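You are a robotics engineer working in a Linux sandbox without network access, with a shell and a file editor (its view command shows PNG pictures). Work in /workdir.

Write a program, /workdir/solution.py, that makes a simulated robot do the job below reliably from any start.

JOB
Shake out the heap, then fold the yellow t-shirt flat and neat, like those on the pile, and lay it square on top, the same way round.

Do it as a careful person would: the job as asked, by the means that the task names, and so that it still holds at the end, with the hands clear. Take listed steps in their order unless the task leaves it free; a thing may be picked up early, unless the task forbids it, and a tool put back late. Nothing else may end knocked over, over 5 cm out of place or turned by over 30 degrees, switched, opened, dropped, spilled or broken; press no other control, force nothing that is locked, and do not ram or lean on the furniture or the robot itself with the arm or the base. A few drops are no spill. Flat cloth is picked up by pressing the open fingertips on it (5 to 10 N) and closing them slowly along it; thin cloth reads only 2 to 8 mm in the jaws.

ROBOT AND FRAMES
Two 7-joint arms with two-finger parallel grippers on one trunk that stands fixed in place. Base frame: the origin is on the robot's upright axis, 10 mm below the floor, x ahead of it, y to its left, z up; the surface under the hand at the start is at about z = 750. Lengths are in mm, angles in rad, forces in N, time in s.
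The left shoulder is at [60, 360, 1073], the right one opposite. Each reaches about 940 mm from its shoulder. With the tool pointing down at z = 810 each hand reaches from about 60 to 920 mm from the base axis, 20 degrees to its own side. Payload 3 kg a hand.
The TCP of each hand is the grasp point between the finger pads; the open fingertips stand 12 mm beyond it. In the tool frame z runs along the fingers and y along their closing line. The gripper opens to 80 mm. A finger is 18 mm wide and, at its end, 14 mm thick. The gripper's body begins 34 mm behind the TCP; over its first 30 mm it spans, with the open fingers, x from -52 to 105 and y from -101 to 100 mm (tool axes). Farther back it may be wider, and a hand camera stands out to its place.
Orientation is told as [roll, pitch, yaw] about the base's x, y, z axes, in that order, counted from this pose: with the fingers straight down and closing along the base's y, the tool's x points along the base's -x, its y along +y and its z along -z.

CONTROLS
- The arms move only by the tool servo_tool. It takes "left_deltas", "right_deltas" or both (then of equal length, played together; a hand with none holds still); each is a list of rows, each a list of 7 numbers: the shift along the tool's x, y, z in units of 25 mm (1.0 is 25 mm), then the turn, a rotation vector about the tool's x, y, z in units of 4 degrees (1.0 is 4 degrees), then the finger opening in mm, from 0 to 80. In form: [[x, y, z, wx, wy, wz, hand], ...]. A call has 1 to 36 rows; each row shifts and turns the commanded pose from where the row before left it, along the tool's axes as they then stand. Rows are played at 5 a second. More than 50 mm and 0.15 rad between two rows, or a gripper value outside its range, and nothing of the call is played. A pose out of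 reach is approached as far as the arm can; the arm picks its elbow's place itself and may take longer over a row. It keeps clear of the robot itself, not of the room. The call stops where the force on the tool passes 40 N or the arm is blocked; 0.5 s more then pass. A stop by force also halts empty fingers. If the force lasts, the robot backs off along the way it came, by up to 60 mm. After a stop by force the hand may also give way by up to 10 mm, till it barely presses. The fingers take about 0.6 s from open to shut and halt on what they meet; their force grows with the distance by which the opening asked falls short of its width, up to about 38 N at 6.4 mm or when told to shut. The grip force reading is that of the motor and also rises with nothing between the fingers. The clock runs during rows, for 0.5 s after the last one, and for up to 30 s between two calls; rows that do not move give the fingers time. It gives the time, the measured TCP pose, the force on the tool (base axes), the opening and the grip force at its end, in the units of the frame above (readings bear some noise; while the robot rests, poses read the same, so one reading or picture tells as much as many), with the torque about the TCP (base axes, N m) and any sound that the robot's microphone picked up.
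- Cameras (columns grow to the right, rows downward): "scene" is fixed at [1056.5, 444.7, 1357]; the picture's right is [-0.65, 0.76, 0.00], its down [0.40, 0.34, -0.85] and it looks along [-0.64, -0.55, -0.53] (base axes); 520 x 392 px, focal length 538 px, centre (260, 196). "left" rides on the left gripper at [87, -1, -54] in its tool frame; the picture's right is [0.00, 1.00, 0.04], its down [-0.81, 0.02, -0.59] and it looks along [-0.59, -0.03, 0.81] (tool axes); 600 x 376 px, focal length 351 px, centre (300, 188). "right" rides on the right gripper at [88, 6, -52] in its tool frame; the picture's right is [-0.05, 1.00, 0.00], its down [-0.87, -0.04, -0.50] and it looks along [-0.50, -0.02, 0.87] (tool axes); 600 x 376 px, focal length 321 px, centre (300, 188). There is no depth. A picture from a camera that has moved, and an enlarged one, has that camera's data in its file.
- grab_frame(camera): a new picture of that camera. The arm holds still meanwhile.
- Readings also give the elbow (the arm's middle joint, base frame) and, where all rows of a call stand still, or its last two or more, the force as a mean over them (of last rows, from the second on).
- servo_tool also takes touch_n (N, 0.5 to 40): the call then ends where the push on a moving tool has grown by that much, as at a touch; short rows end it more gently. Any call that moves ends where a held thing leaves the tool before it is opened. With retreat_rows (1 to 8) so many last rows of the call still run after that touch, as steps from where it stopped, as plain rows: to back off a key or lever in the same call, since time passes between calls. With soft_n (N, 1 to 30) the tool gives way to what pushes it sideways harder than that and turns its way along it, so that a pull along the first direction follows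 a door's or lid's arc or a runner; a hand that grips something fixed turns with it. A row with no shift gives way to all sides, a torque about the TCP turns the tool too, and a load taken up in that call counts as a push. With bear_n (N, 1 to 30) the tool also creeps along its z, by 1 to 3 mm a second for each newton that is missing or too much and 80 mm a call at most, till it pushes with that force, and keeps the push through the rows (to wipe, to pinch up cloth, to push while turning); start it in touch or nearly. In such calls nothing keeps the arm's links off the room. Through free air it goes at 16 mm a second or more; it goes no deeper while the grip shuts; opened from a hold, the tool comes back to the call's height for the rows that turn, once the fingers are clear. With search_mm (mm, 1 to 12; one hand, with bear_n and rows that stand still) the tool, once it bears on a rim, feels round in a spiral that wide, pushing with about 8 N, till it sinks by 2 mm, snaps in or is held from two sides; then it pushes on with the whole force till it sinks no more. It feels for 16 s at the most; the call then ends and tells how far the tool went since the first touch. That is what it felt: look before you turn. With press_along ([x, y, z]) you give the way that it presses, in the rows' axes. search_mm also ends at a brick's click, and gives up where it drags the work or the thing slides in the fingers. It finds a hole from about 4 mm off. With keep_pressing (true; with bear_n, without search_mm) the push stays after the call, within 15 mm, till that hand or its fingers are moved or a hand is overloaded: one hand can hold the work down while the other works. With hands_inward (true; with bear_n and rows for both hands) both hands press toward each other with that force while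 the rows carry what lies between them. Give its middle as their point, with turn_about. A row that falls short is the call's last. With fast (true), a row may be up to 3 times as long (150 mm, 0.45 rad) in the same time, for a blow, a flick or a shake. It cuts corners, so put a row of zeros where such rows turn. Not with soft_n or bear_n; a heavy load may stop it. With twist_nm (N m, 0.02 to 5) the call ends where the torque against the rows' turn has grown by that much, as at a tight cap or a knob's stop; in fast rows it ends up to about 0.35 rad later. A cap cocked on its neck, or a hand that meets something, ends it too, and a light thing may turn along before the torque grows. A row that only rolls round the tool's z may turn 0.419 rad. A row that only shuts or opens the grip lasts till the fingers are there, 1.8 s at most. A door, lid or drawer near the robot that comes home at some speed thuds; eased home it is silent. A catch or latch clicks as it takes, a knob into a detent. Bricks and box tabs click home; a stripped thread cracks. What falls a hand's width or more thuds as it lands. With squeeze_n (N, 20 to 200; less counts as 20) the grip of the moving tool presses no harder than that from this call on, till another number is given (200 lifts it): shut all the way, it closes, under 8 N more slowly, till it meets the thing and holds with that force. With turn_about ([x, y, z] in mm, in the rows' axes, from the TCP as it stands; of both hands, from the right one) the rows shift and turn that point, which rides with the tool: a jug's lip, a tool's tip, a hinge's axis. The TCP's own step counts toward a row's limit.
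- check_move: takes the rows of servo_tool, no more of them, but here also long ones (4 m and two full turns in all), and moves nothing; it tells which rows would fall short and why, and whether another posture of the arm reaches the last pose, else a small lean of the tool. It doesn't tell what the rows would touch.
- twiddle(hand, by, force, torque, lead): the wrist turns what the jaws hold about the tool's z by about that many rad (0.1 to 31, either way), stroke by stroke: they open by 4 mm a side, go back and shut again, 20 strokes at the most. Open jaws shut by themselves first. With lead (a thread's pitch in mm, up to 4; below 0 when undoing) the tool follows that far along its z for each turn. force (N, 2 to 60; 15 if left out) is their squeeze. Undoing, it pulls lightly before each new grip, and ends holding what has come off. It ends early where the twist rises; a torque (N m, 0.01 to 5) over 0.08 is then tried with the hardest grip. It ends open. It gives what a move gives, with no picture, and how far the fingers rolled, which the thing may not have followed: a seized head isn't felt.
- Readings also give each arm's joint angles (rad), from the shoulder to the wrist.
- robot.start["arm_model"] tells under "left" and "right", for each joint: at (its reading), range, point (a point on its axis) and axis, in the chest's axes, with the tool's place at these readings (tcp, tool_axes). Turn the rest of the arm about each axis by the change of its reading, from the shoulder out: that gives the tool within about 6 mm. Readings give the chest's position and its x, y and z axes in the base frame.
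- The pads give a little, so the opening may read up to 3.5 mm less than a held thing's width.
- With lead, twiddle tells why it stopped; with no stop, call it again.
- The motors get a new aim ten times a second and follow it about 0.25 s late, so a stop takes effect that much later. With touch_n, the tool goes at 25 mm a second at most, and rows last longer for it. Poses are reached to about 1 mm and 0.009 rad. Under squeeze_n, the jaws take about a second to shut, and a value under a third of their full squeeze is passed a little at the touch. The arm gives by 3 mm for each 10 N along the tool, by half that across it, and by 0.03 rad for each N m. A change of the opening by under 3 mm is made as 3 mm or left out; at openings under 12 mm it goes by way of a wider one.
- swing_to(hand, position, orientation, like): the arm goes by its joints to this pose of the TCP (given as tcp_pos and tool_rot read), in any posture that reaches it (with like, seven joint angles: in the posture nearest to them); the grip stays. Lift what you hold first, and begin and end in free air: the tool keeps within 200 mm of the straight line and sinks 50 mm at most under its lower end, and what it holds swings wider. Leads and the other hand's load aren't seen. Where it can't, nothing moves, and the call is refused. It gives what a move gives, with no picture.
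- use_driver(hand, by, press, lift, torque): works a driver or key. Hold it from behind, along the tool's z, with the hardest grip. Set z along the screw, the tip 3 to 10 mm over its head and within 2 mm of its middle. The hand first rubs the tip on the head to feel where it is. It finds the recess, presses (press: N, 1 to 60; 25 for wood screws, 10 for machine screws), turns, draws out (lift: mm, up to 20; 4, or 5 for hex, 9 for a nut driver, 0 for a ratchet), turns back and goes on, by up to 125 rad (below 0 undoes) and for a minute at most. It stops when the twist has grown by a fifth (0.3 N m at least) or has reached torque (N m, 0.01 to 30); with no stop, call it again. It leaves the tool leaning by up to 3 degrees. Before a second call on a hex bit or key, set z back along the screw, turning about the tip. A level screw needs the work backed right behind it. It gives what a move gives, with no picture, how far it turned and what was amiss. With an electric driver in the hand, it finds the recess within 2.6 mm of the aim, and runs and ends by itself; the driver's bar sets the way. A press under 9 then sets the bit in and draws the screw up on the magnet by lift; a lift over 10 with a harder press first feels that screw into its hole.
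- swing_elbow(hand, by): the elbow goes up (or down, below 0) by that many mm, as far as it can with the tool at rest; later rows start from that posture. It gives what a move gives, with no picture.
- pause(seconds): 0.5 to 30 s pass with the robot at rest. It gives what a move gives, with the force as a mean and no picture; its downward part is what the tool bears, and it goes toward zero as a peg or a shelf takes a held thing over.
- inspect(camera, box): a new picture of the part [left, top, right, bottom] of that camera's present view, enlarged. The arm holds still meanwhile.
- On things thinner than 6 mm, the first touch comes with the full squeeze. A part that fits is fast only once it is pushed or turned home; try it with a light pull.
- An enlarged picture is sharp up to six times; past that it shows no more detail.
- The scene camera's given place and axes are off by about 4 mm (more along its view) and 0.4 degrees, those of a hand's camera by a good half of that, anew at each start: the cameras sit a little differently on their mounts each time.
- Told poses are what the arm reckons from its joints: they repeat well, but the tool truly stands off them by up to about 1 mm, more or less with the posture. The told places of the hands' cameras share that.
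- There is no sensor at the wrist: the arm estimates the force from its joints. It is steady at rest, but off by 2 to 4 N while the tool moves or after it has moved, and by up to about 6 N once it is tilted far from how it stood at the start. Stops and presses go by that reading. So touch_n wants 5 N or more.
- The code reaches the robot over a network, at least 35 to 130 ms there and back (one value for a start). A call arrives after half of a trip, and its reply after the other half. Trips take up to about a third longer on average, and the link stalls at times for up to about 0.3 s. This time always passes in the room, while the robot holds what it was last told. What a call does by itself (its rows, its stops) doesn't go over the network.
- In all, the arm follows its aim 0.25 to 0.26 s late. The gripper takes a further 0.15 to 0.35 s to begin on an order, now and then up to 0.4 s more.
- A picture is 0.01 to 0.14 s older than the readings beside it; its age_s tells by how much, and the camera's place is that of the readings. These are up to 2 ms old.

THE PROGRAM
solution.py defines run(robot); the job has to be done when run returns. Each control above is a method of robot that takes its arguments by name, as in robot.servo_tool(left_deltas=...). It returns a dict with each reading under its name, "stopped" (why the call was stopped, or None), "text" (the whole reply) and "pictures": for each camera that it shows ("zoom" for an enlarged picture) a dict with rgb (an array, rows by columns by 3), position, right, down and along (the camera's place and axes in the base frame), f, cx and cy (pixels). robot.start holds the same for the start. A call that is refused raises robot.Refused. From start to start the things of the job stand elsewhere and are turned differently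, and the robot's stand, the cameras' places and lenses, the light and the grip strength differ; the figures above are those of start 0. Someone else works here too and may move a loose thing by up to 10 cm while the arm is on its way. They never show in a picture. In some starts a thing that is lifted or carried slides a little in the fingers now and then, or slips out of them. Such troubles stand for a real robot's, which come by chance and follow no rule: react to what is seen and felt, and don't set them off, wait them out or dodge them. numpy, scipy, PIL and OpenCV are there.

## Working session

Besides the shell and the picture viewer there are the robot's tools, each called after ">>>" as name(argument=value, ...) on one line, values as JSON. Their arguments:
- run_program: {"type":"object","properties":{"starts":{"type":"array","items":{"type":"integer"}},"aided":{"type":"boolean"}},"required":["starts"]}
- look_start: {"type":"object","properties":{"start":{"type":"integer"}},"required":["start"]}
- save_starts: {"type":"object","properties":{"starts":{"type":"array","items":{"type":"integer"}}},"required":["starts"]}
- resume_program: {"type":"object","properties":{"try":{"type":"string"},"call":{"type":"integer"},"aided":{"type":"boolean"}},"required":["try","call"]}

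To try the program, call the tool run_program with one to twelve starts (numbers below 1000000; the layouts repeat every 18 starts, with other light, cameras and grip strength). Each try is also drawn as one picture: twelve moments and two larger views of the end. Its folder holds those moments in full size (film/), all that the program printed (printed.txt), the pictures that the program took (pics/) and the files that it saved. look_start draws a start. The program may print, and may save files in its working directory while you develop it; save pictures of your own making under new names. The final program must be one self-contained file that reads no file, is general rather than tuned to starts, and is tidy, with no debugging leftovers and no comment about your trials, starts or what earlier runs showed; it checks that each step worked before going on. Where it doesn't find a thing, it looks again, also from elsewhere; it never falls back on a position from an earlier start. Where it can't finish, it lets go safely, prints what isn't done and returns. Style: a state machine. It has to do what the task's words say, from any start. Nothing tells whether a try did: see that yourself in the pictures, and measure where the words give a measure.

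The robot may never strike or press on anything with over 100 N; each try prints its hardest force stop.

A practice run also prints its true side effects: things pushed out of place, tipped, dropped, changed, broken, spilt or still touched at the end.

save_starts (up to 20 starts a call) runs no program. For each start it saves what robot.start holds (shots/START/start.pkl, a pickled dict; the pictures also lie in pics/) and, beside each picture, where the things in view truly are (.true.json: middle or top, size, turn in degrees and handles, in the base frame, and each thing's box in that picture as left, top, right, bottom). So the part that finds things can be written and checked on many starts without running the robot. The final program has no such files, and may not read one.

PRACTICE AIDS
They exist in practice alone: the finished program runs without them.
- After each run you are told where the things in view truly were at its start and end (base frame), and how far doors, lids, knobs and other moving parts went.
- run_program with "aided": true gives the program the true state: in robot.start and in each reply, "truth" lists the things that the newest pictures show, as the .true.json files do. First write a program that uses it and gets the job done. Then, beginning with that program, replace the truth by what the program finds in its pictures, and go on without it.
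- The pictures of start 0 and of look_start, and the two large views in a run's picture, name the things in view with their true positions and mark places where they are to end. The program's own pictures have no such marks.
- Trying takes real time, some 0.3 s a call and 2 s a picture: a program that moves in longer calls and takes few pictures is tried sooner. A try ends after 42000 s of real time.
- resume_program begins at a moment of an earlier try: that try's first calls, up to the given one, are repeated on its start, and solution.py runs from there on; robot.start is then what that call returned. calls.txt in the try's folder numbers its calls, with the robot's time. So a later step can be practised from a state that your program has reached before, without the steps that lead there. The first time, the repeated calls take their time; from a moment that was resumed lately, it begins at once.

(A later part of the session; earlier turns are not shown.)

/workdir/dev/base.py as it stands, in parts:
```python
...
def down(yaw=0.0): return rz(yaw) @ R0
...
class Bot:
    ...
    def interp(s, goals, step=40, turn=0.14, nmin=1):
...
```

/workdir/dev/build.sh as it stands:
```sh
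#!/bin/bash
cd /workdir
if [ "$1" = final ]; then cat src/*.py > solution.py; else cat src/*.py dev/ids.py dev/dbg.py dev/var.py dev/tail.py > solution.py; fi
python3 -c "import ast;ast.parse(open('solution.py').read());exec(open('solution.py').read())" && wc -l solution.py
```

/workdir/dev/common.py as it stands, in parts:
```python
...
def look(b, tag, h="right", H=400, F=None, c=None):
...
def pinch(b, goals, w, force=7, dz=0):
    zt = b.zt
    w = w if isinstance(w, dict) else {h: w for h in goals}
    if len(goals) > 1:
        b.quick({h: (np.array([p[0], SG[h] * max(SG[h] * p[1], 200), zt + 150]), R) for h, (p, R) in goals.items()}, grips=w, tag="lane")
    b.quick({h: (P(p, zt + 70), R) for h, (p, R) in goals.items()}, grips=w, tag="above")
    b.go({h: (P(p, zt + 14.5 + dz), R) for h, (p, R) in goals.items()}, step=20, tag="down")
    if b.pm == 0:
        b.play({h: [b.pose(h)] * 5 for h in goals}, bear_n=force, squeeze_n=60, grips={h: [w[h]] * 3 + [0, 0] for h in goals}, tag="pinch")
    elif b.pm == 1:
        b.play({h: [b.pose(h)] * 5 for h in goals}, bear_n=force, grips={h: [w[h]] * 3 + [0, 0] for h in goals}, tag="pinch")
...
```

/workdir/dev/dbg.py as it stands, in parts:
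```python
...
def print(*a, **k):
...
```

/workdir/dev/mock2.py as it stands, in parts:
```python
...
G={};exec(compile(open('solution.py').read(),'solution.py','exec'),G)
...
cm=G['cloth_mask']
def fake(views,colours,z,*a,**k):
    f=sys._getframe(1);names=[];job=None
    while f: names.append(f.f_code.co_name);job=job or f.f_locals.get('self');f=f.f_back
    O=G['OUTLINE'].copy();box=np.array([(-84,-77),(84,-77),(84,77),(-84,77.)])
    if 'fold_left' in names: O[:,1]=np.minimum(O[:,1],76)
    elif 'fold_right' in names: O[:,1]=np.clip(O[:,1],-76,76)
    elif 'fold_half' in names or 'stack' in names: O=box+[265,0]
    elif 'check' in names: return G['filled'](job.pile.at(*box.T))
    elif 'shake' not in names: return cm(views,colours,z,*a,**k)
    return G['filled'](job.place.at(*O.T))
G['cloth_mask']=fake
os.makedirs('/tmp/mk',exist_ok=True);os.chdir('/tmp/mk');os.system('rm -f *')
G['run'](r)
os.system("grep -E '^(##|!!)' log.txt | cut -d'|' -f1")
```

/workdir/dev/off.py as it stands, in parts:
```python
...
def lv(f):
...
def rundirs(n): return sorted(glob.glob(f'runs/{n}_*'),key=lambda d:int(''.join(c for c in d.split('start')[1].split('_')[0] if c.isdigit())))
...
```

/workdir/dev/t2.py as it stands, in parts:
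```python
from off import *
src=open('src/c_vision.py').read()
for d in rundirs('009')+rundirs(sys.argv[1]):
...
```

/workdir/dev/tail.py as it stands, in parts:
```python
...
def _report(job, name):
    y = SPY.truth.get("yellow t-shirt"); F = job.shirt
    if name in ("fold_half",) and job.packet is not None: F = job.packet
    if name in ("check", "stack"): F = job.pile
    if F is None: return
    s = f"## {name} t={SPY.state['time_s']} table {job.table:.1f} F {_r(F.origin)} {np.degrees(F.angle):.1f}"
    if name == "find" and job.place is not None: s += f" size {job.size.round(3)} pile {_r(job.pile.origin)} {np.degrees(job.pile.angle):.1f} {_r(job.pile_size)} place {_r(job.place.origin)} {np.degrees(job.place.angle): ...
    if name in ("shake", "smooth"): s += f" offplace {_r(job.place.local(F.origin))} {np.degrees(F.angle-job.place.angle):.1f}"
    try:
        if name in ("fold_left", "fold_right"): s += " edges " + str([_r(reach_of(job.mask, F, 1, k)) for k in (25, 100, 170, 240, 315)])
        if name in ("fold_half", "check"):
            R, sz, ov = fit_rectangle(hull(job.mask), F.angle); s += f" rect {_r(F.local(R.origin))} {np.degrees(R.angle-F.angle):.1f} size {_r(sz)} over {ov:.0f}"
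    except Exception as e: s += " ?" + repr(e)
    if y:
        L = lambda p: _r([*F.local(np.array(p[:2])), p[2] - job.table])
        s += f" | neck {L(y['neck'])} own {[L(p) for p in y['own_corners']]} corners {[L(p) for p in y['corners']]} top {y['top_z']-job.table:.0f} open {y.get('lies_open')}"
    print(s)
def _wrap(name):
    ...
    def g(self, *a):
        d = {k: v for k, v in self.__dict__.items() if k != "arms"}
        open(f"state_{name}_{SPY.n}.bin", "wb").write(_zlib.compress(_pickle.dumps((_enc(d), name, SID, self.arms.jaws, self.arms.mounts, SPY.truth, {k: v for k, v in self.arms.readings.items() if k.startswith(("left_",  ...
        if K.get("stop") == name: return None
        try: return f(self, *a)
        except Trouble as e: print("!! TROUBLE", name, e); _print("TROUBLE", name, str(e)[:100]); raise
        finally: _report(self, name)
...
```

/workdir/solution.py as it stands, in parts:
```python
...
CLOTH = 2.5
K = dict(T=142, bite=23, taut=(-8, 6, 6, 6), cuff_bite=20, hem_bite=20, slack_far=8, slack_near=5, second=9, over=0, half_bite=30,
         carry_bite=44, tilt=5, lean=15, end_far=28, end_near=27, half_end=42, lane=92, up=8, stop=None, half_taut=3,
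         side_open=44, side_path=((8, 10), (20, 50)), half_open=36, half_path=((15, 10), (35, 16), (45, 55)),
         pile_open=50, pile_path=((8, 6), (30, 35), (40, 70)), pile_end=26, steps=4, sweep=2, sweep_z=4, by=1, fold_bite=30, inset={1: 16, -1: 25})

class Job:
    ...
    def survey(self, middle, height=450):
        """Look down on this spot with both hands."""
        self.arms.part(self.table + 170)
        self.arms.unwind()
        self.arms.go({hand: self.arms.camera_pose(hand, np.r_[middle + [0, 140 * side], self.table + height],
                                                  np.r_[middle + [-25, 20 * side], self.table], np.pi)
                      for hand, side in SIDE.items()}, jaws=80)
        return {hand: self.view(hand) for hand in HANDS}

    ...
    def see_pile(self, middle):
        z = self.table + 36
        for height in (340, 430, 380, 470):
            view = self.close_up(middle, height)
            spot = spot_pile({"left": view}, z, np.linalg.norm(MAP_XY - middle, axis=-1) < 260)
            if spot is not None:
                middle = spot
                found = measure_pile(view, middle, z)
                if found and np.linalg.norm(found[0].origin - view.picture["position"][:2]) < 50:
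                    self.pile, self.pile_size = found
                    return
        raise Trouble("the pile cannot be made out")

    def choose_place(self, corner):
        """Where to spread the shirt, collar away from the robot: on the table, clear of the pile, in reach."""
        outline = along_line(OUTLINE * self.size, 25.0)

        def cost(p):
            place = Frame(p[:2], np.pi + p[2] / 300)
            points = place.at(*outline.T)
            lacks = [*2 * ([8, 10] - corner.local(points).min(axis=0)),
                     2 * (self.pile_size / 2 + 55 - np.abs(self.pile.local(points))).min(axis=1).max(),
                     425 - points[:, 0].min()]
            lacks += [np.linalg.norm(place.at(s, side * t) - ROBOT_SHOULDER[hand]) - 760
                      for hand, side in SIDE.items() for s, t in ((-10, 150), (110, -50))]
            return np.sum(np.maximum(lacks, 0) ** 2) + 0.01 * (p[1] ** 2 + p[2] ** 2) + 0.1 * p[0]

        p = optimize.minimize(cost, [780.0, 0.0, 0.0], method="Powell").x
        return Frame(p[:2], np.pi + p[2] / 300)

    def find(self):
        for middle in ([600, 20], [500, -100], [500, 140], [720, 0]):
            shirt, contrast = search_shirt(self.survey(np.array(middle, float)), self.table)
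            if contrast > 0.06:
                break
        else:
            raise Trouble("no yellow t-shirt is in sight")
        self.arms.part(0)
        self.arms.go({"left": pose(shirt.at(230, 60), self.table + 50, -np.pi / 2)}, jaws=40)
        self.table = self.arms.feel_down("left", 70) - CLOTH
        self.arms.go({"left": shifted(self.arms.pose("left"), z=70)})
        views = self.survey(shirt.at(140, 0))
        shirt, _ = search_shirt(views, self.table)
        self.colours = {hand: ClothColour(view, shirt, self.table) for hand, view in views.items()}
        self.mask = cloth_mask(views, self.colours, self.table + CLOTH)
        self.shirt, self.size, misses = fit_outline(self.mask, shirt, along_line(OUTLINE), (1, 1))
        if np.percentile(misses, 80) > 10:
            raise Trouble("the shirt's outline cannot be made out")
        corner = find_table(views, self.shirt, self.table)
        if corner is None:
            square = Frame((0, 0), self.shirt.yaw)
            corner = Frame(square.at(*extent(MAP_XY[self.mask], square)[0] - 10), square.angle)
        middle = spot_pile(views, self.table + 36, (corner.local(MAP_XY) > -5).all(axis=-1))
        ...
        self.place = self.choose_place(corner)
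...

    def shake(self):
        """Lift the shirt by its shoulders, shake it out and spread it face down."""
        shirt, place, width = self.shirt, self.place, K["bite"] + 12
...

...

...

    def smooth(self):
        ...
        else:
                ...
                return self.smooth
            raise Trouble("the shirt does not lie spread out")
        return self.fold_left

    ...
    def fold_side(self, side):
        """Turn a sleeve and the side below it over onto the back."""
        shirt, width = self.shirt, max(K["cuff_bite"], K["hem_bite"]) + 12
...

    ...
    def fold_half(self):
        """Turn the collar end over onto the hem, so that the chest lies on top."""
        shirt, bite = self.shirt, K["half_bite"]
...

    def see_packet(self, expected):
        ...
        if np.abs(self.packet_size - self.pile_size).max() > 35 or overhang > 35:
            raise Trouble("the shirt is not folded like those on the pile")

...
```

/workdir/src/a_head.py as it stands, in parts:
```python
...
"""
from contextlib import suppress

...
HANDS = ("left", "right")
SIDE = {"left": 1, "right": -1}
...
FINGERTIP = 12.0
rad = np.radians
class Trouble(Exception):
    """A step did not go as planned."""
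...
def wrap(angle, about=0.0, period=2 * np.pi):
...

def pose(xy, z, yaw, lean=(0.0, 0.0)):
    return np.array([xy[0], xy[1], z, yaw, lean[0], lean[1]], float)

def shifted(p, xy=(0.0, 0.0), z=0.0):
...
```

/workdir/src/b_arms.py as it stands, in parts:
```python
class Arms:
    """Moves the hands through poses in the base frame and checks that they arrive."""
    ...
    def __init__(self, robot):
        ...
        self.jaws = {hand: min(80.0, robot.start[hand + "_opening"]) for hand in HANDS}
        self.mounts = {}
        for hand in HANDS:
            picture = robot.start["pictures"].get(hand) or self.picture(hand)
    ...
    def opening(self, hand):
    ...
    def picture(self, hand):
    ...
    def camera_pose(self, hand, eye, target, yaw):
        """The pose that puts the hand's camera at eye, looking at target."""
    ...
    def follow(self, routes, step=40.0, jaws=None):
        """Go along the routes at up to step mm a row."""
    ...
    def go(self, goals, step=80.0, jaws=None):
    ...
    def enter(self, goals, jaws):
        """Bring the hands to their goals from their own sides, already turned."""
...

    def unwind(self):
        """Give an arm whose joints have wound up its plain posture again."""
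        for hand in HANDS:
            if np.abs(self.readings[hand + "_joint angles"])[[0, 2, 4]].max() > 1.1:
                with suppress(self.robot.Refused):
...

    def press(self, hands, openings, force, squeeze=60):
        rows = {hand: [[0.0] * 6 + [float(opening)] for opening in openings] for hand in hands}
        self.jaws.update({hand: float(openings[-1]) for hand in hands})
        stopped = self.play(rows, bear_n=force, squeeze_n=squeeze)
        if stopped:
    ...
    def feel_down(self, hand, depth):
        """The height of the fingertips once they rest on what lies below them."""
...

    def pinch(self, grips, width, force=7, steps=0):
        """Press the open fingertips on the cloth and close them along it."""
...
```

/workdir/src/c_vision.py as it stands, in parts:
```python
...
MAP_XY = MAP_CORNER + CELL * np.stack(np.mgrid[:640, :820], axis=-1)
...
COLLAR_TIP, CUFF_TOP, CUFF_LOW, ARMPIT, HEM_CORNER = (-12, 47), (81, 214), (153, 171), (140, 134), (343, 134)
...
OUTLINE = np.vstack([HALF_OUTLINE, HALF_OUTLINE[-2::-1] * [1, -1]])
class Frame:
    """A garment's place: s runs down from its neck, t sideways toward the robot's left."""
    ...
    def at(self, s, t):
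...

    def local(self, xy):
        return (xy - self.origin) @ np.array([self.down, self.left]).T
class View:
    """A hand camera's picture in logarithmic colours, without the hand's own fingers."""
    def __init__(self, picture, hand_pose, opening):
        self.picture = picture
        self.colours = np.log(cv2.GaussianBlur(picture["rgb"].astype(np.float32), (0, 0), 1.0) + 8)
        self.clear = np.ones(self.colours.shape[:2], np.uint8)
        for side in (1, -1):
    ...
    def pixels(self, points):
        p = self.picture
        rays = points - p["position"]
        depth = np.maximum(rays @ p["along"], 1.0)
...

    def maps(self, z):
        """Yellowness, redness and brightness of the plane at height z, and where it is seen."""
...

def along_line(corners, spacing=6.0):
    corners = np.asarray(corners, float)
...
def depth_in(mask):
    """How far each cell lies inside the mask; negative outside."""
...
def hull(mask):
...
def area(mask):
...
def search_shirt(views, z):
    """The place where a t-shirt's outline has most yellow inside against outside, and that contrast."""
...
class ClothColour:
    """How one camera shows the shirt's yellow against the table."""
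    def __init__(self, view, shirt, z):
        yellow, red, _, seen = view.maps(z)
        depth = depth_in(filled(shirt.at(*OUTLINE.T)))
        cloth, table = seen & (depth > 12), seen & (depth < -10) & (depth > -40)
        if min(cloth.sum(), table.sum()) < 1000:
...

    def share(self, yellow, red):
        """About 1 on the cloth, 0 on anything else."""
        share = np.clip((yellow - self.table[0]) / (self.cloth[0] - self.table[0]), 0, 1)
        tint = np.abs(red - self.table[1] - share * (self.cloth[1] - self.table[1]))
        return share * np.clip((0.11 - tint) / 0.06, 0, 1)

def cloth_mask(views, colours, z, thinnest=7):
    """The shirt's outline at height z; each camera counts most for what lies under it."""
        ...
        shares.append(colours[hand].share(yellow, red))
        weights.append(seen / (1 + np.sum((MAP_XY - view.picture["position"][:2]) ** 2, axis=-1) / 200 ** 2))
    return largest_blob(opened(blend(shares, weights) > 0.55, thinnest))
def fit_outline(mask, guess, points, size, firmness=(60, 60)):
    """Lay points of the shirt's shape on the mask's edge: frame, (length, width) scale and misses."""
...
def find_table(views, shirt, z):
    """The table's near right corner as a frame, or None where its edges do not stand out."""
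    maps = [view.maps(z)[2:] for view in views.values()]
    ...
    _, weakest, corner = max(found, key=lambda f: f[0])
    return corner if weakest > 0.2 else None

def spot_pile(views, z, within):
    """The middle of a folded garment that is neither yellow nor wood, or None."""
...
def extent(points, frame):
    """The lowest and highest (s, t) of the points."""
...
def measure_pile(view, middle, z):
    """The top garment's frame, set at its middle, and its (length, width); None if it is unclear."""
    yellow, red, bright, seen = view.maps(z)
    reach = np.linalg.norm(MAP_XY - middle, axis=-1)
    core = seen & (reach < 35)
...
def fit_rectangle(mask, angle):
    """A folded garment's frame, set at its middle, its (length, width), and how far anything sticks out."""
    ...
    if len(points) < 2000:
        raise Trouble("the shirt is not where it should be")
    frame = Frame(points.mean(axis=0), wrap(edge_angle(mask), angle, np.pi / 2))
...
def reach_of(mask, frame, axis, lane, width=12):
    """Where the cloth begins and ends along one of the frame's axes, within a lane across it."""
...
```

View /workdir/pics/sheet.png

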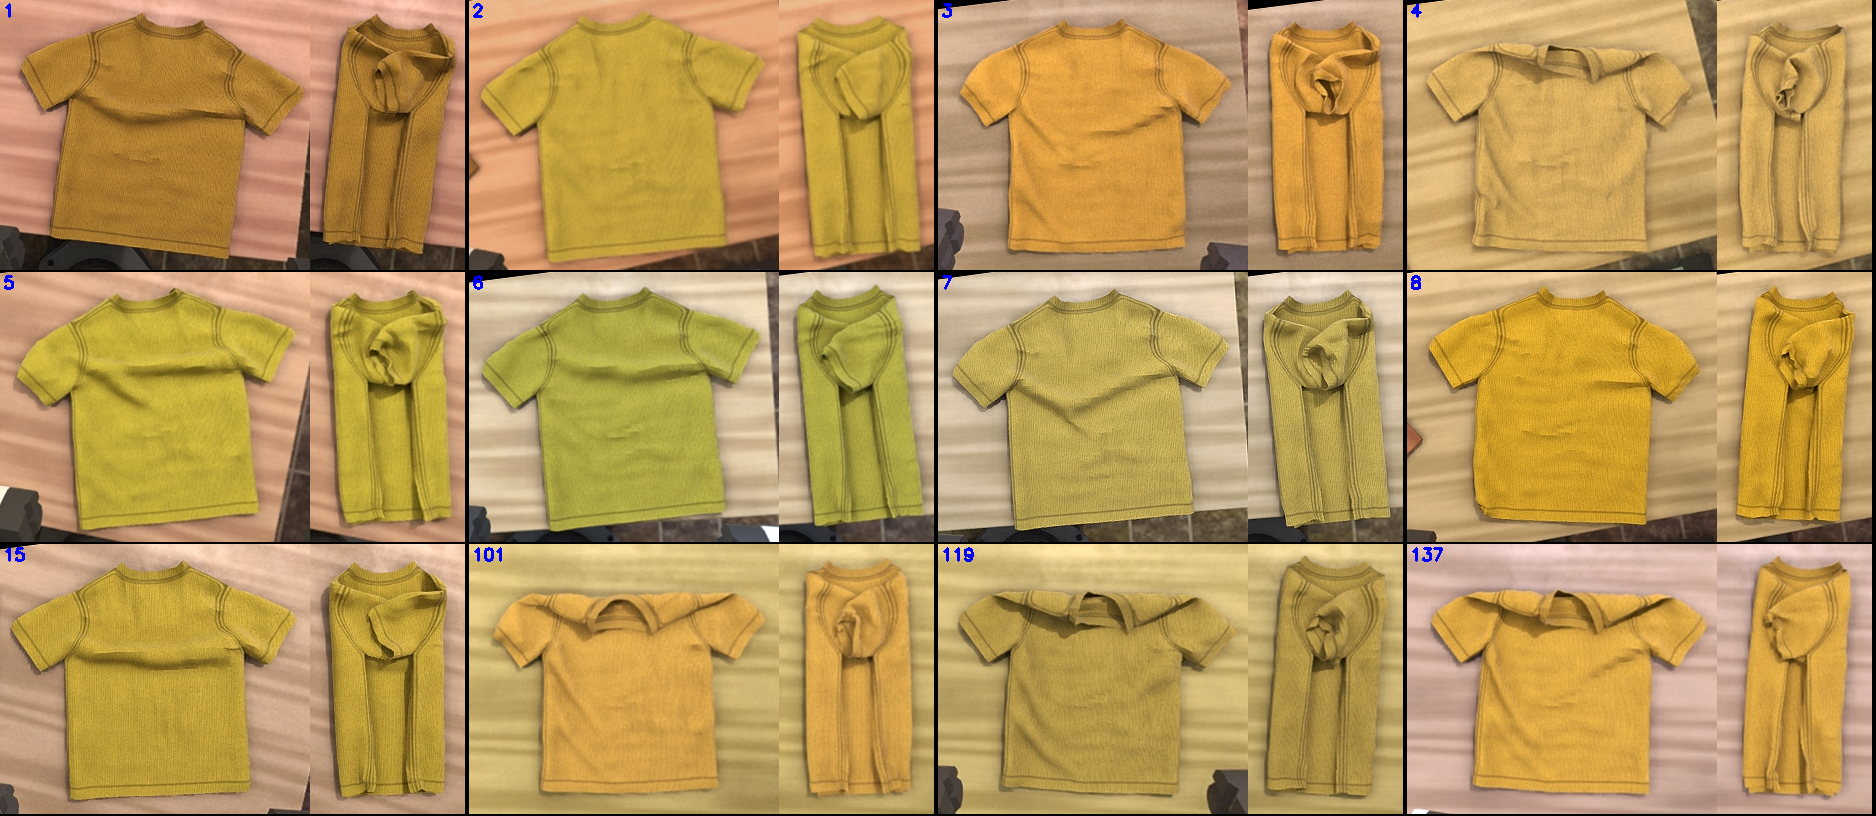

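```bash
cd /workdir && cp -r src dev/src014 && python3 - <<'E'
p='src/b_arms.py';s=open(p).read()
s=s.replace('''        self.mounts = {}
''','''        self.trail = {}
        self.mounts = {}
''').replace("jaws)\n\n\n    def unwind","jaws)\n\n    def unwind")
s=s.replace("def press(self, hands, openings, force, squeeze=60):","def press(self, hands, openings, force):").replace("squeeze_n=squeeze","squeeze_n=60")
a=s.index("    def pinch(")
s=s[:a]+'''    def pinch(self, grips, width, force):
        """Press the open fingertips on the cloth and close them along it."""
        self.trail = {hand: [shifted(grip, z=10)] for hand, grip in grips.items()}
        self.go(grips, 20.0, width)
        self.press(grips, [width] * 3 + [0] * 2, force)
        self.check_hold(grips)

    def check_hold(self, hands):
        for hand in hands:
            if not self.holds(hand):
                raise Trouble(f"the {hand} hand does not hold the cloth")

    def carry(self, routes, step=40.0):
        """Follow the routes with the cloth, and note the way for putting it back."""
        try:
            self.follow(routes, step)
        finally:
            gaps = sum(np.linalg.norm(route - self.pose(hand), axis=1) for hand, route in routes.items())
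            for hand, route in routes.items():
                self.trail[hand] += route[:gaps.argmin() + 1]
        self.check_hold(routes)

    def stroke_off(self, ways, width, stroke):
        """Let go and brush over the pinched edge, by (distance, rise) steps along each hand's way."""
        self.follow({hand: [shifted(self.pose(hand), way * far, rise) for far, rise in ((0, 0), *stroke)]
                     for hand, way in ways.items()}, 45.0, width)

    def put_back(self):
        """Lay held cloth down where it was taken up, let go and lift the hands off it."""
        if any(self.holds(hand) for hand in self.trail):
            with suppress(Trouble, self.robot.Refused):
                self.follow({hand: route[::-1] for hand, route in self.trail.items()})
        self.trail = {}
        for _ in range(2):
            with suppress(Trouble, self.robot.Refused):
                self.stroke_off({hand: np.array([0, side]) for hand, side in SIDE.items()}, 50, ((3, 30), (10, 70)))
                return
'''
open(p,'w').write(s)
p='src/a_head.py';s=open(p).read()
s=s.replace("from contextlib","from collections import Counter\nfrom contextlib")
open(p,'w').write(s)
p='src/c_vision.py';s=open(p).read()
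s=s.replace('''    def share(self, yellow, red):
        """About 1 on the cloth, 0 on anything else."""
''','''    def share(self, view, z):
        """A map that is about 1 on the cloth and 0 on anything else, and where it is seen."""
        yellow, red, _, seen = view.maps(z)
''').replace("return share * np.clip((0.11 - tint) / 0.06, 0, 1)","return share * np.clip((0.11 - tint) / 0.06, 0, 1), seen")
s=s.replace('''        yellow, red, _, seen = view.maps(z)
        shares.append(colours[hand].share(yellow, red))
''','''        share, seen = colours[hand].share(view, z)
        shares.append(share)
''').replace("(1 + np.sum((MAP_XY - view.picture[\"position\"][:2]) ** 2, axis=-1) / 200 ** 2)","(1 + (distance_from(view.eye[:2]) / 200) ** 2)")
s=s.replace('''        self.picture = picture
''','''        self.picture = picture
        self.eye = np.asarray(picture["position"], float)
''').replace('rays = points - p["position"]','rays = points - self.eye')
s=s.replace('''def along_line(''','''def distance_from(xy):
    return np.linalg.norm(MAP_XY - xy, axis=-1)


def along_line(''').replace("reach = np.linalg.norm(MAP_XY - middle, axis=-1)","reach = distance_from(middle)")
s=s.replace('''    def maps(self, z):''','''    def onto(self, z, xy, height):
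        """Where points at this height appear on the map of the plane at z."""
        return self.eye[:2] + (xy - self.eye[:2]) * (self.eye[2] - z) / (self.eye[2] - height)

    def maps(self, z):''')
s=s.replace('''    def local(self, xy):''','''    def corners(self, size):
        return self.at(*(np.array([(-1, -1), (-1, 1), (1, 1), (1, -1)]) * size / 2).T)

    def local(self, xy):''')
open(p,'w').write(s)
E
cat > src/d_job.py <<'E'


ROBOT_SHOULDER = {hand: np.array([60.0, SIDE[hand] * 360.0]) for hand in HANDS}
CLOTH = 2.5
PILE_RIM, PILE_TOP = 36, 44
TRIES = 4
K = dict(T=142, bite=21, taut=6, cuff_bite=20, slack_far=8, second=9, over=-10, half_bite=30, half_end=42, lean=15, stop=None,
         side_open=44, side_path=((8, 10), (20, 50)), near_way=1, half_open=36, half_path=((15, 10), (35, 16), (45, 55)),
         hem_bite=32, pile_open=50, pile_path=((8, 6), (30, 35), (40, 70)), pile_end=26, inset=28)


class Job:
    """The states of the job. Each looks first, acts if need be, and returns the state that comes next."""

    def __init__(self, robot):
        self.arms = Arms(robot)
        self.tries = Counter()
        self.table = 745.0
        self.size = np.ones(2)
        self.colours = self.place = self.pile = self.pile_size = None
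        self.shirt = self.mask = self.lower_half = None

    def attempt(self, what):
        """Count a try at something; tells how many went before."""
        self.tries[what] += 1
        if self.tries[what] > TRIES:
            raise Trouble(f"{TRIES} tries to {what} failed")
        return self.tries[what] - 1

    # Looking

    def view(self, hand):
        return View(self.arms.picture(hand), self.arms.pose(hand), self.arms.opening(hand))

    def survey(self, middle):
        """Look down on this spot with both hands."""
        self.arms.part(self.table + 170)
        self.arms.unwind()
        self.arms.go({hand: self.arms.camera_pose(hand, np.r_[middle + [0, 140 * side], self.table + 450],
                                                  np.r_[middle + [-25, 20 * side], self.table], np.pi)
                      for hand, side in SIDE.items()}, jaws=80)
        return {hand: self.view(hand) for hand in HANDS}

    def park_right(self):
        self.arms.go({"right": pose((480, -380), self.table + 280, np.pi / 2)})

    def close_up(self, middle, height=340):
        """Look straight down on this spot with the left hand."""
        self.park_right()
        self.arms.unwind()
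        self.arms.go({"left": self.arms.camera_pose("left", np.r_[middle, self.table + height],
                                                    np.r_[middle - [15, 0], self.table], np.pi)}, jaws=80)
        return self.view("left")

    def side_view(self, spot, distance, height):
        """Look at this spot from the right while the left hand is busy."""
        self.arms.go({"right": self.arms.camera_pose("right", np.r_[spot - [40, distance], self.table + height],
                                                     np.r_[spot, self.table + 60], np.pi / 2)}, jaws=80)
        return self.view("right")

    def see_cloth(self):
        """Map the shirt anew if it has been touched since the last look."""
        if self.mask is None:
            mask = cloth_mask(self.survey(self.shirt.at(165, 0)), self.colours, self.table + 5)
            if area(mask) < 8000:
                raise Trouble("the shirt is not where it should be")
            self.mask = mask

    def locate_shirt(self, open_sides):
        """Fit the shirt's frame to its collar, hem and open sides; tells how far it strays from its shape."""
        lines = [[COLLAR_TIP, (-1, 30), (0, 0)], [(HEM_CORNER[0], 0), (HEM_CORNER[0], 55)]]
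        sides = [[(0, 70), (22, 108)], [(180, HEM_CORNER[1]), HEM_CORNER, (HEM_CORNER[0], 60)]]
        points = np.vstack([along_line(line) * [1, side] for side in (1, -1)
                            for line in lines + sides * (side in open_sides)])
        relaxed = self.size * [0.975, 0.995]
        (_, cuff), (hem, _) = extent(MAP_XY[self.mask], self.shirt)
        moved = Frame(self.shirt.at(hem - HEM_CORNER[0] * relaxed[0], cuff + CUFF_TOP[1] - 10), self.shirt.angle)
        self.shirt, size, misses = min((fit_outline(self.mask, guess, points, relaxed, (150, 2000))
                                        for guess in (self.shirt, moved)), key=lambda found: found[2].mean())
        return max(np.percentile(misses, 90), HEM_CORNER[0] * (0.95 * self.size[0] - size[0]))

    def see_pile(self, middle):
        z = self.table + PILE_RIM
        for height in (340, 430, 380, 470):
            view = self.close_up(middle, height)
            spot = spot_pile({"left": view}, z, distance_from(middle) < 260)
            if spot is not None:
                middle = spot
                found = measure_pile(view, middle, z)
                if found and np.linalg.norm(found[0].origin - view.eye[:2]) < 50:
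                    self.pile, self.pile_size = found
                    return
        raise Trouble("the pile cannot be made out")

    def see_packet(self, expected, z):
        """The folded shirt's frame, size and overhang, where it lies on something of height z."""
        self.mask = cloth_mask({"left": self.close_up(expected.origin)}, self.colours, z + 15, 5)
        return fit_rectangle(hull(self.mask), expected.angle)

    def confirm_cloth(self, grips):
        """Make sure from just above the grips that the cloth's edge is still where it was seen."""
        depth, wrong = depth_in(self.mask), []
        for hand, grip in grips.items():
            share, seen = self.colours[hand].share(self.view(hand), grip[2] - 8)
            seen &= distance_from(grip[:2]) < 85
            wrong += [share[seen & (depth < -14)] > 0.55, share[seen & (depth > 12) & (depth < 35)] < 0.3]
        print("## confirm", [(w.size, round(float(w.mean()), 2)) for w in wrong])
        if any(cells.size > 100 and cells.mean() > 0.6 for cells in wrong):
            raise Trouble("the shirt has moved")

    def confirm_hem_lifted(self, spot):
        share, seen = self.colours["right"].share(self.side_view(spot, 370, 260), self.table + 8)
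        lying = area((share > 0.55) & seen & (distance_from(spot) < 22))
        print("## hem lying", lying)
        if lying > 900:
            raise Trouble("the hem was not gripped along with the collar")

    def confirm_pile(self):
        view, z = self.side_view(self.pile.origin, 400, 400), self.table + PILE_RIM
        spot = spot_pile({"right": view}, z, distance_from(self.pile.origin) < 260)
        expected = view.onto(z, self.pile.origin, self.table + 26)
        print("## pile off", None if spot is None else (spot - expected).round())
        if spot is None or np.linalg.norm(spot - expected) > 40:
            raise Trouble("the pile has moved")

    # Planning and gripping

    def choose_place(self, corner):
        """Where to spread the shirt, collar away from the robot: on the table, clear of the pile, in reach."""
        outline = along_line(OUTLINE * self.size, 25.0)

        def cost(p):
            place = Frame(p[:2], np.pi + p[2] / 300)
            points = place.at(*outline.T)
            lacks = [*2 * ([8, 10] - corner.local(points).min(axis=0)),
                     2 * (self.pile_size / 2 + 55 - np.abs(self.pile.local(points))).min(axis=1).max(),
                     425 - points[:, 0].min()]
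            lacks += [np.linalg.norm(place.at(s, side * t) - ROBOT_SHOULDER[hand]) - 760
                      for hand, side in SIDE.items() for s, t in ((-10, 150), (110, -50))]
            return np.sum(np.maximum(lacks, 0) ** 2) + 0.01 * (p[1] ** 2 + p[2] ** 2) + 0.1 * p[0]

        p = optimize.minimize(cost, [780.0, 0.0, 0.0], method="Powell").x
        return Frame(p[:2], np.pi + p[2] / 300)

    def take(self, grips, width, force=7):
        """Pinch the cloth; the grips' heights count from flat cloth on the table."""
        grips = {hand: shifted(grip, z=self.table + CLOTH + FINGERTIP) for hand, grip in grips.items()}
        self.arms.enter({hand: shifted(grip, z=55) for hand, grip in grips.items()}, width)
        self.confirm_cloth(grips)
        self.mask = None
        self.arms.pinch(grips, width, force)

    def fold_side(self, side):
        """Turn a sleeve and the side below it over onto the back."""
        shirt, second = self.shirt, side < 0
        bite = K["cuff_bite"] + 3 * self.attempt(f"fold the {HANDS[second]} side in")
        width = bite + 12
        far, near = HANDS[::side]
        crease = self.pile_size[1] / 2 - 3
        hem = reach_of(self.mask, shirt, 0, side * 100, 70)[1]
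        holds = {far: (92, 84, 0, K["slack_far"], 12 + 5 * second), near: (hem - 21, hem - 21, rad(22), 5, 11)}
        grips, routes = {}, {}
        for hand, (s, s_end, lean, slack, rise) in holds.items():
            edge = (side * reach_of(self.mask, shirt, 1, s, 6)).max()
            if edge < crease + 30:
                continue
            t = edge - bite + width / 2
            radius = (t - (2 * crease - edge + bite + slack + K["second"] * second)) / 2
            yaw = shirt.yaw - SIDE[hand] * np.pi
            grips[hand] = pose(shirt.at(s, side * t), 6 * lean, yaw, shirt.down * lean)
            routes[hand] = [pose(shirt.at(s + (s_end - s) * part, side * (t - across)),
                                 self.table + 16 + 6 * lean + up + rise * part, yaw, shirt.down * lean)
                            for part, across, up in arch(radius, 11)]
        if not grips:
            raise Trouble("the side does not lie flat")
        self.take(grips, width)
        self.arms.carry(routes)
        self.arms.stroke_off({hand: -side * shirt.left * (K["near_way"] if hand == near else 1) for hand in grips}, K["side_open"], K["side_path"])
        self.arms.go({near: shifted(self.arms.pose(near), shirt.down * 30, 25)})

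    # States

    def find(self):
        """Find the shirt, the table's height and the pile."""
        for middle in ([600, 20], [500, -100], [500, 140], [720, 0]):
            shirt, contrast = search_shirt(self.survey(np.array(middle, float)), self.table)
            if contrast > 0.06:
                break
        else:
            raise Trouble("no yellow t-shirt is in sight")
        self.arms.part(0)
        self.arms.go({"left": pose(shirt.at(230, 60), self.table + 50, -np.pi / 2)}, jaws=40)
        self.table = self.arms.feel_down("left", 70) - CLOTH
        self.arms.go({"left": shifted(self.arms.pose("left"), z=70)})
        views = self.survey(shirt.at(140, 0))
        self.shirt, _ = search_shirt(views, self.table)
        self.colours = {hand: ClothColour(view, self.shirt, self.table) for hand, view in views.items()}
        corner = find_table(views, self.shirt, self.table)
        middle = spot_pile(views, self.table + PILE_RIM, (corner.local(MAP_XY) > -5).all(axis=-1))
        self.see_pile(self.shirt.at(150, 380) if middle is None else middle)
        self.place = self.choose_place(corner)
        return self.shake

    def shake(self):
        """Lift the shirt by its shoulders, shake it out and spread it face down."""
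        bite = K["bite"] + 3 * self.attempt("shake the shirt out")
        views = self.survey(self.shirt.at(140, 0))
        self.mask = cloth_mask(views, self.colours, self.table + CLOTH)
        shirt, size, misses = fit_outline(self.mask, search_shirt(views, self.table)[0], along_line(OUTLINE), (1, 1))
        if np.percentile(misses, 70) > 15:
            raise Trouble("the shirt's shoulders cannot be made out")
        self.shirt, self.size, width = shirt, np.clip(size, 0.9, 1.1), bite + 12
        t = K["T"] * size[1]
        s = np.interp(K["T"], *np.transpose([COLLAR_TIP, CUFF_TOP])[::-1]) * size[0] + bite - 2
        hang = HEM_CORNER[0] * self.size[0] - s

        def route(frame, *stations):
            return {hand: [pose(frame.at(s + along, side * (t + K["taut"])), self.table + z, frame.yaw - side * np.pi / 2)
                           for along, z in stations] for hand, side in SIDE.items()}

        self.take({hand: pose(shirt.at(s - width / 2, side * t), 0.5, shirt.yaw - side * np.pi / 2,
                              -shirt.down * rad(2)) for hand, side in SIDE.items()}, width)
        self.arms.carry(route(shirt, (70, hang + 105)), 45.0)
        self.arms.carry(route(shirt, *[(70, hang + z) for z in (165, 95, 165, 95, 95)]), 100.0)
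        self.arms.carry(route(self.place, (hang + 66, hang + 66), (hang + 54, hang + 44), (hang + 41, hang + 21),
                              (60, 60), (30, 41), (0, 22)))
        self.shirt = self.place
        self.arms.stroke_off({hand: -self.place.down for hand in HANDS}, 24, ((20, 1), (38, 3), (46, 50)))
        return self.smooth

    def smooth(self):
        """Brush the collar out if it has flopped onto the back."""
        self.see_cloth()
        stray = self.locate_shirt((1, -1))
        print("## stray", round(stray, 1))
        if stray < 12 + 4 * self.tries["smooth the shirt"]:
            return self.fold_left
        clearance = 5 - self.attempt("smooth the shirt")
        shirt = self.shirt
        neck = reach_of(self.mask, shirt, 0, 0)[1] - 335 * self.size[0]
        route = [pose(shirt.at(neck + s, 0), self.table + CLOTH + FINGERTIP + 2 + clearance + up,
                      shirt.yaw - np.pi, shirt.down * rad(20))
                 for s, up in ((135, 50), (130, 0), (20, 0), (0, 10), (0, 60))]
        self.mask = None
        self.park_right()
        self.arms.enter({"left": route[0]}, 80)
        self.arms.follow({"left": route}, 20.0)
        return self.smooth

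    def fold_left(self):
        """Fold the left side in."""
        self.see_cloth()
        if self.locate_shirt((-1,) if self.tries["fold the left side in"] else (1, -1)) > 30:
            raise Trouble("the shirt does not lie spread out")
        if extent(MAP_XY[self.mask], self.shirt)[1][1] < self.pile_size[1] / 2 + 27:
            return self.fold_right
        self.fold_side(1)
        return self.fold_left

    def fold_right(self):
        """Fold the right side in."""
        self.see_cloth()
        _, size, overhang = fit_rectangle(self.mask, self.shirt.angle)
        if size[1] < self.pile_size[1] + 27 and overhang < 27:
            return self.fold_half
        if self.tries["fold the right side in"]:
            self.locate_shirt(())
        self.fold_side(-1)
        return self.fold_right

    def fold_half(self):
        """Turn the collar end over onto the hem, so that the chest lies on top."""
        self.see_cloth()
        strip, size, _ = fit_rectangle(hull(self.mask), self.shirt.angle)
        if size[0] < self.pile_size[0] + 50:
            return self.stack
        if size[0] < 0.8 * HEM_CORNER[0] * self.size[0]:
            raise Trouble("the collar end lies crumpled")
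        bite = K["half_bite"] + 2 * self.attempt("fold the shirt in half")
        width = bite + 14
        strip, _, _ = fit_rectangle(self.mask, self.shirt.angle)
        self.shirt = shirt = Frame(strip.at(reach_of(self.mask, strip, 0, 0)[0], 0), strip.angle)
        length = np.median([reach_of(self.mask, shirt, 0, t)[1] for t in (-50, 0, 50)])
        self.hem = shirt.at(length, 0)
        s, middle = bite - width / 2, reach_of(self.mask, shirt, 1, 35).mean()
        grips, routes = {}, {}
        for hand, side in SIDE.items():
            yaw, out = shirt.yaw - side * np.pi / 2, side * shirt.left
            grips[hand] = pose(shirt.at(s, middle + side * 58), 4.5, yaw, out * rad(23.5) - shirt.down * rad(3))
            routes[hand] = [pose(shirt.at(s + across, middle * (1 - part) + side * 59),
                                 self.table + 20 + up + (K["half_end"] - 20) * part, yaw, out * rad(24 - 4 * part))
                            for part, across, up in arch((length + K["over"]) / 2 - bite, 14)]
        self.take(grips, width)
        self.arms.carry(routes)
        self.arms.stroke_off({hand: shirt.down for hand in HANDS}, K["half_open"], K["half_path"])
        return self.fold_half

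    def stack(self):
        """Carry the packet by its collar and hem, and lay it on the pile, fold first."""
        arms, again = self.arms, self.attempt("carry the shirt to the pile")
        self.see_cloth()
        expected = Frame(MAP_XY[hull(self.mask)].mean(axis=0), self.shirt.angle + np.pi)
        self.see_pile(self.pile.origin)
        packet, size, overhang = self.see_packet(expected, self.table)
        self.packet = packet
        if np.abs(size - self.pile_size).max() > 45 or overhang > 45:
            raise Trouble("the shirt is not folded like those on the pile")
        fold, neck = size[0] / 2, reach_of(self.mask, packet, 0, 0)[0]
        if self.lower_half is None:
            self.lower_half = fold - packet.local(self.hem)[0]
        bite = np.clip(fold - self.lower_half + K["hem_bite"] + 6 * again - neck, 42, 68)
        width = min(bite + 17, 80)
        _report(self, "packet"); print("## bite", round(bite), "neck", round(neck), "hem", round(fold - self.lower_half))
        s, yaw = neck + bite - width / 2, packet.yaw - np.pi / 2
        hang = fold - s - 10
        arms.go({"left": pose(packet.at(s, 120), self.table + 250, yaw)})
        arms.unwind()
        self.take({"left": pose(packet.at(s, 0), 6, yaw, -packet.down * rad(5))}, width, 9)
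        arms.carry({"left": [pose(packet.at(s + hang * (1 - np.cos(a)), 0), self.table + 20 + hang * np.sin(a), yaw)
                             for a in np.linspace(0.3, 1.35, 5)]}, 30.0)
        self.confirm_hem_lifted(packet.at(fold - self.lower_half + 22, 0))
        self.park_right()
        arms.carry({"left": [shifted(arms.pose("left"), z=90)]}, 30.0)
        pile, top, edge = self.pile, self.table + PILE_TOP, self.pile_size[0] / 2
        yaw, lean = wrap(pile.angle - np.pi / 2, -np.pi / 2), -pile.down * rad(K["lean"])
        last = K["inset"] - (size[0] + self.pile_size[0]) / 4
        arms.carry({"left": [pose(pile.origin, top + hang + 130, yaw, lean)]}, 35.0)
        self.confirm_pile()
        route = [pose(pile.at(edge + (last - edge) * np.sin(a), 0), top + K["pile_end"] + (hang + 10 - K["pile_end"]) * np.cos(a), yaw, lean)
                 for a in np.linspace(0.1, np.pi / 2, 8)]
        arms.carry({"left": [shifted(route[0], z=45)] + route}, 35.0)
        self.view("right")
        arms.stroke_off({"left": -pile.down}, K["pile_open"], K["pile_path"] + ((40, 160),))
        return self.check

    def check(self):
        """See that the shirt lies square on the pile."""
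        self.side_view(self.pile.origin, 330, 200)
        packet, size, overhang = self.see_packet(self.pile, self.table + PILE_TOP)
        off = np.abs(np.abs(self.pile.local(packet.corners(size))) - self.pile_size / 2).max()
        if max(off, np.abs(size - self.pile_size).max()) > 25 or overhang > 15:
            print(f"Not done: the shirt is on the pile, but not square: its edges are up to {off:.0f} mm "
                  f"off those of the pile, and cloth sticks out by {overhang:.0f} mm.")
        else:
            print(f"Done: the shirt measures {size[0]:.0f} x {size[1]:.0f} mm and lies within {off:.0f} mm "
                  "of the pile's edges.")
        return None


def run(robot):
    job = Job(robot)
    state, setbacks = job.find, Counter()
    while state:
        try:
            state = state()
        except (Trouble, robot.Refused) as trouble:
            job.arms.put_back()
            job.mask = None
            setbacks[state] += 1
            if setbacks[state] >= TRIES:
                print(f"Not done: the shirt is not folded on the pile. This step failed: {state.__doc__} ({trouble})")
                return
E
python3 - <<'E'
p='/workdir/src/a_head.py';s=open(p).read()
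s=s.replace('''def pose(xy''','''def arch(radius, count):
    """Steps over a flattened half circle: (part of the way, distance across, height)."""
    return [(a / np.pi, radius * (1 - np.cos(a)), 0.8 * radius * np.sin(a))
            for a in np.linspace(0, np.pi, count + 1)[1:]]


def pose(xy''',1)
open(p,'w').write(s)
p='/workdir/src/c_vision.py';s=open(p).read()
s=s.replace('''"""The table's near right corner as a frame, or None where its edges do not stand out."""''','''"""The table's near right corner as a frame; where its edges do not stand out, that of the shirt's place."""''')
s=s.replace('''    return corner if weakest > 0.2 else None''','''    square = Frame((0, 0), shirt.yaw)
    return corner if weakest > 0.2 else Frame(square.at(*extent(corners, square)[0] - 10), square.angle)''')
open(p,'w').write(s)
p='/workdir/dev/tail.py';s=open(p).read()
s=s.replace('''if name in ("fold_half",) and job.packet is not None: F = job.packet''','''if name == "packet": F = job.packet
    if job.mask is None and name in ("shake", "smooth", "fold_left", "fold_right", "fold_half"): return''').replace('if name in ("fold_half", "check"):','if name in ("packet", "check"):')
s=s.replace('''try: return f(self, *a)
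        except Trouble as e''','''try: return f(self, *a)
        except (Trouble, SPY.Refused) as e''')
open(p,'w').write(s)
p='/workdir/dev/mock2.py';s=open(p).read()
a=s.index("    if 'fold_left' in names");b=s.index("    return G['filled'](job.place")
s=s[:a]+'''    T=job.tries
    if 'check' in names: return G['filled'](job.pile.at(*box.T))
    elif T["fold the shirt in half"]: O=box+[265,0]
    elif T["fold the right side in"]: O[:,1]=np.clip(O[:,1],-76,76)
    elif T["fold the left side in"]: O[:,1]=np.minimum(O[:,1],76)
    elif 'shake' in names: return cm(views,colours,z,*a,**k)
'''+s[b:]
s=s.replace("G['cloth_mask']=fake","""G['cloth_mask']=fake
def soft(n):
    f=getattr(G['Job'],n)
    def g(*a):
        try: f(*a)
        except G['Trouble']: pass
    setattr(G['Job'],n,g)
for n_ in ('confirm_cloth','confirm_hem_lifted'): soft(n_)""")
open(p,'w').write(s)
E
cat > dev/var.py <<'E'
S1=dict(side_open=26,side_path=((14,5),(28,12),(36,50)),near_way=0.45,slack_far=12)
VARIANTS={"all":dict(),
3:dict(S1), 4:dict(S1,over=-18), 101:dict(), 137:dict(S1), 8:dict(over=-18), 1:dict(S1), 5:dict(S1,over=-4), 119:dict(S1,over=-18),
2:dict(), 6:dict(S1), 7:dict(), 15:dict(over=-4)}
E
dev/build.sh && python3 dev/mock2.py 0; tail -3 /tmp/mk/log.txt | cut -c1-200
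```

```text
990 solution.py
## variant {} None
## find t=17.9 table 750.0 F [445, 49] 344.0 size [1. 1.] pile [626, 383] 283.3 [169, 158] place [768, 0] 180.0 
## confirm [(3123, 0.0), (2138, 0.0), (3492, 0.0), (2176, 0.0)]
## stray 0.5
## smooth t=37.8 table 750.0 F [769, 0] 180.0 offplace [-1, 0] -0.0 
## confirm [(4645, 0.0), (1376, 0.97), (2602, 0.0), (1456, 1.0)]
## fold_left t=49.8 table 750.0 F [769, 0] 180.0 edges [[-123, 60], [-207, 76], [-134, 76], [-134, 76], [-134, 76]] 
## confirm [(5132, 0.03), (1392, 0.49), (3007, 0.0), (1435, 1.0)]
## fold_right t=61.8 table 750.0 F [769, 0] 180.0 edges [[-60, 60], [-77, 76], [-77, 76], [-77, 76], [-77, 76]] 
## confirm [(4216, 0.0), (1369, 1.0), (5155, 0.32), (1366, 0.0)]
## fold_half t=73.9 table 750.0 F [768, 0] 180.0 
## packet t=79.3 table 750.0 F [503, 0] 360.0 rect [0, 0] 0.0 size [168, 153] over 0 
## bite 42 neck -84 hem -78
## confirm [(2504, 0.0), (2052, 0.15)]
## hem lying 1426.5
## pile off None
!! TROUBLE stack the pile has moved
## stack t=95.9 table 750.0 F [626, 383] 283.3 
## packet t=110.1 table 750.0 F [503, 0] 360.0 rect [0, 0] 0.0 size [168, 153] over 0 
## bite 44 neck -84 hem -78
## confirm [(2471, 0.0), (2085, 0.15)]
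## hem lying 1426.5
## pile off None
!! TROUBLE stack the pile has moved
## stack t=126.7 table 750.0 F [626, 383] 283.4 
## packet t=140.9 table 750.0 F [503, 0] 360.0 rect [0, 0] 0.0 size [168, 153] over 0 
## bite 50 neck -84 hem -78
## confirm [(2341, 0.0), (2201, 0.14)]
## hem lying 1426.5
## pile off None
!! TROUBLE stack the pile has moved
## stack t=157.5 table 750.0 F [626, 383] 283.4 
## packet t=171.7 table 750.0 F [503, 0] 360.0 rect [0, 0] 0.0 size [168, 153] over 0 
## bite 56 neck -84 hem -78
## confirm [(2216, 0.0), (2302, 0.14)]
## hem lying 1426.5
## pile off None
!! TROUBLE stack the pile has moved
## stack t=188.3 table 750.0 F [626, 383] 283.4 
TROUBLE stack the pile has moved
TROUBLE stack the pile has moved
TROUBLE stack the pile has moved
TROUBLE stack the pile has moved
wall 3
[163] put_back  t=193.0 r0 | l [438, 0, 780] Fz0 o3.0 g38 q0.1,0.0,0.1,2.3,0.0,0.9,0.2 NOTE 
[164] put_back/stroke_off  t=194.1 r0 | l [438, 10, 850] Fz0 o50.0 g0 q0.1,0.0,0.1,2.3,0.0,0.9,0.2 | r [594, 73, 1201] Fz0 o50.0 g0 q0.2,0.2,0.1,1.8,-0.0,1.2,0.2 NOTE 
Not done: the shirt is not folded on the pile. This step failed: Carry the packet by its collar and hem, and lay it on the pile, fold first. (the pile has moved)
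```

```bash
cd /workdir && cat > dev/t3.py <<'E'
from off import *
import re
for d in rundirs(sys.argv[1]):
    L=open(d+'/log.txt').read()
    m=re.search(r'## stack.*table ([\d.]+) F \[(-?\d+), (-?\d+)\]',L)
    if not m: continue
    zt=float(m[1]);o=np.array([float(m[2]),float(m[3])])
    for n in re.findall(r'\[(\d+)\] stack/(?:peek|confirm_pile/side_view)/view',L):
        h,v=lv(f'{d}/p{int(n):03d}_right.pkl');z=zt+36
        spot=spot_pile({h:v},z,distance_from(o)<260);e=v.onto(z,o,zt+26)
        print(d,None if spot is None else (spot-e).round())
E
python3 dev/t3.py 014
```

```text
runs/014_start2 [ 9. 15.]
runs/014_start4 [ 8. 21.]
runs/014_start5 [11. 17.]
runs/014_start6 [12. 21.]
runs/014_start7 [15. 27.]
runs/014_start8 [ 1. 27.]
runs/014_start15 [-36.  25.]
runs/014_start101 [10. 27.]
runs/014_start119 [ 9. 31.]
runs/014_start137 [-5. 32.]
```

```bash
cd /workdir && python3 - <<'E'
p='src/d_job.py';s=open(p).read()
s=s.replace("expected = view.onto(z, self.pile.origin, self.table + 26)","expected = self.pile.origin")
open(p,'w').write(s)
p='src/c_vision.py';s=open(p).read()
a=s.index("    def onto(");b=s.index("    def maps(")
open(p,'w').write(s[:a]+s[b:])
E
dev/build.sh
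```

```text
986 solution.py
```

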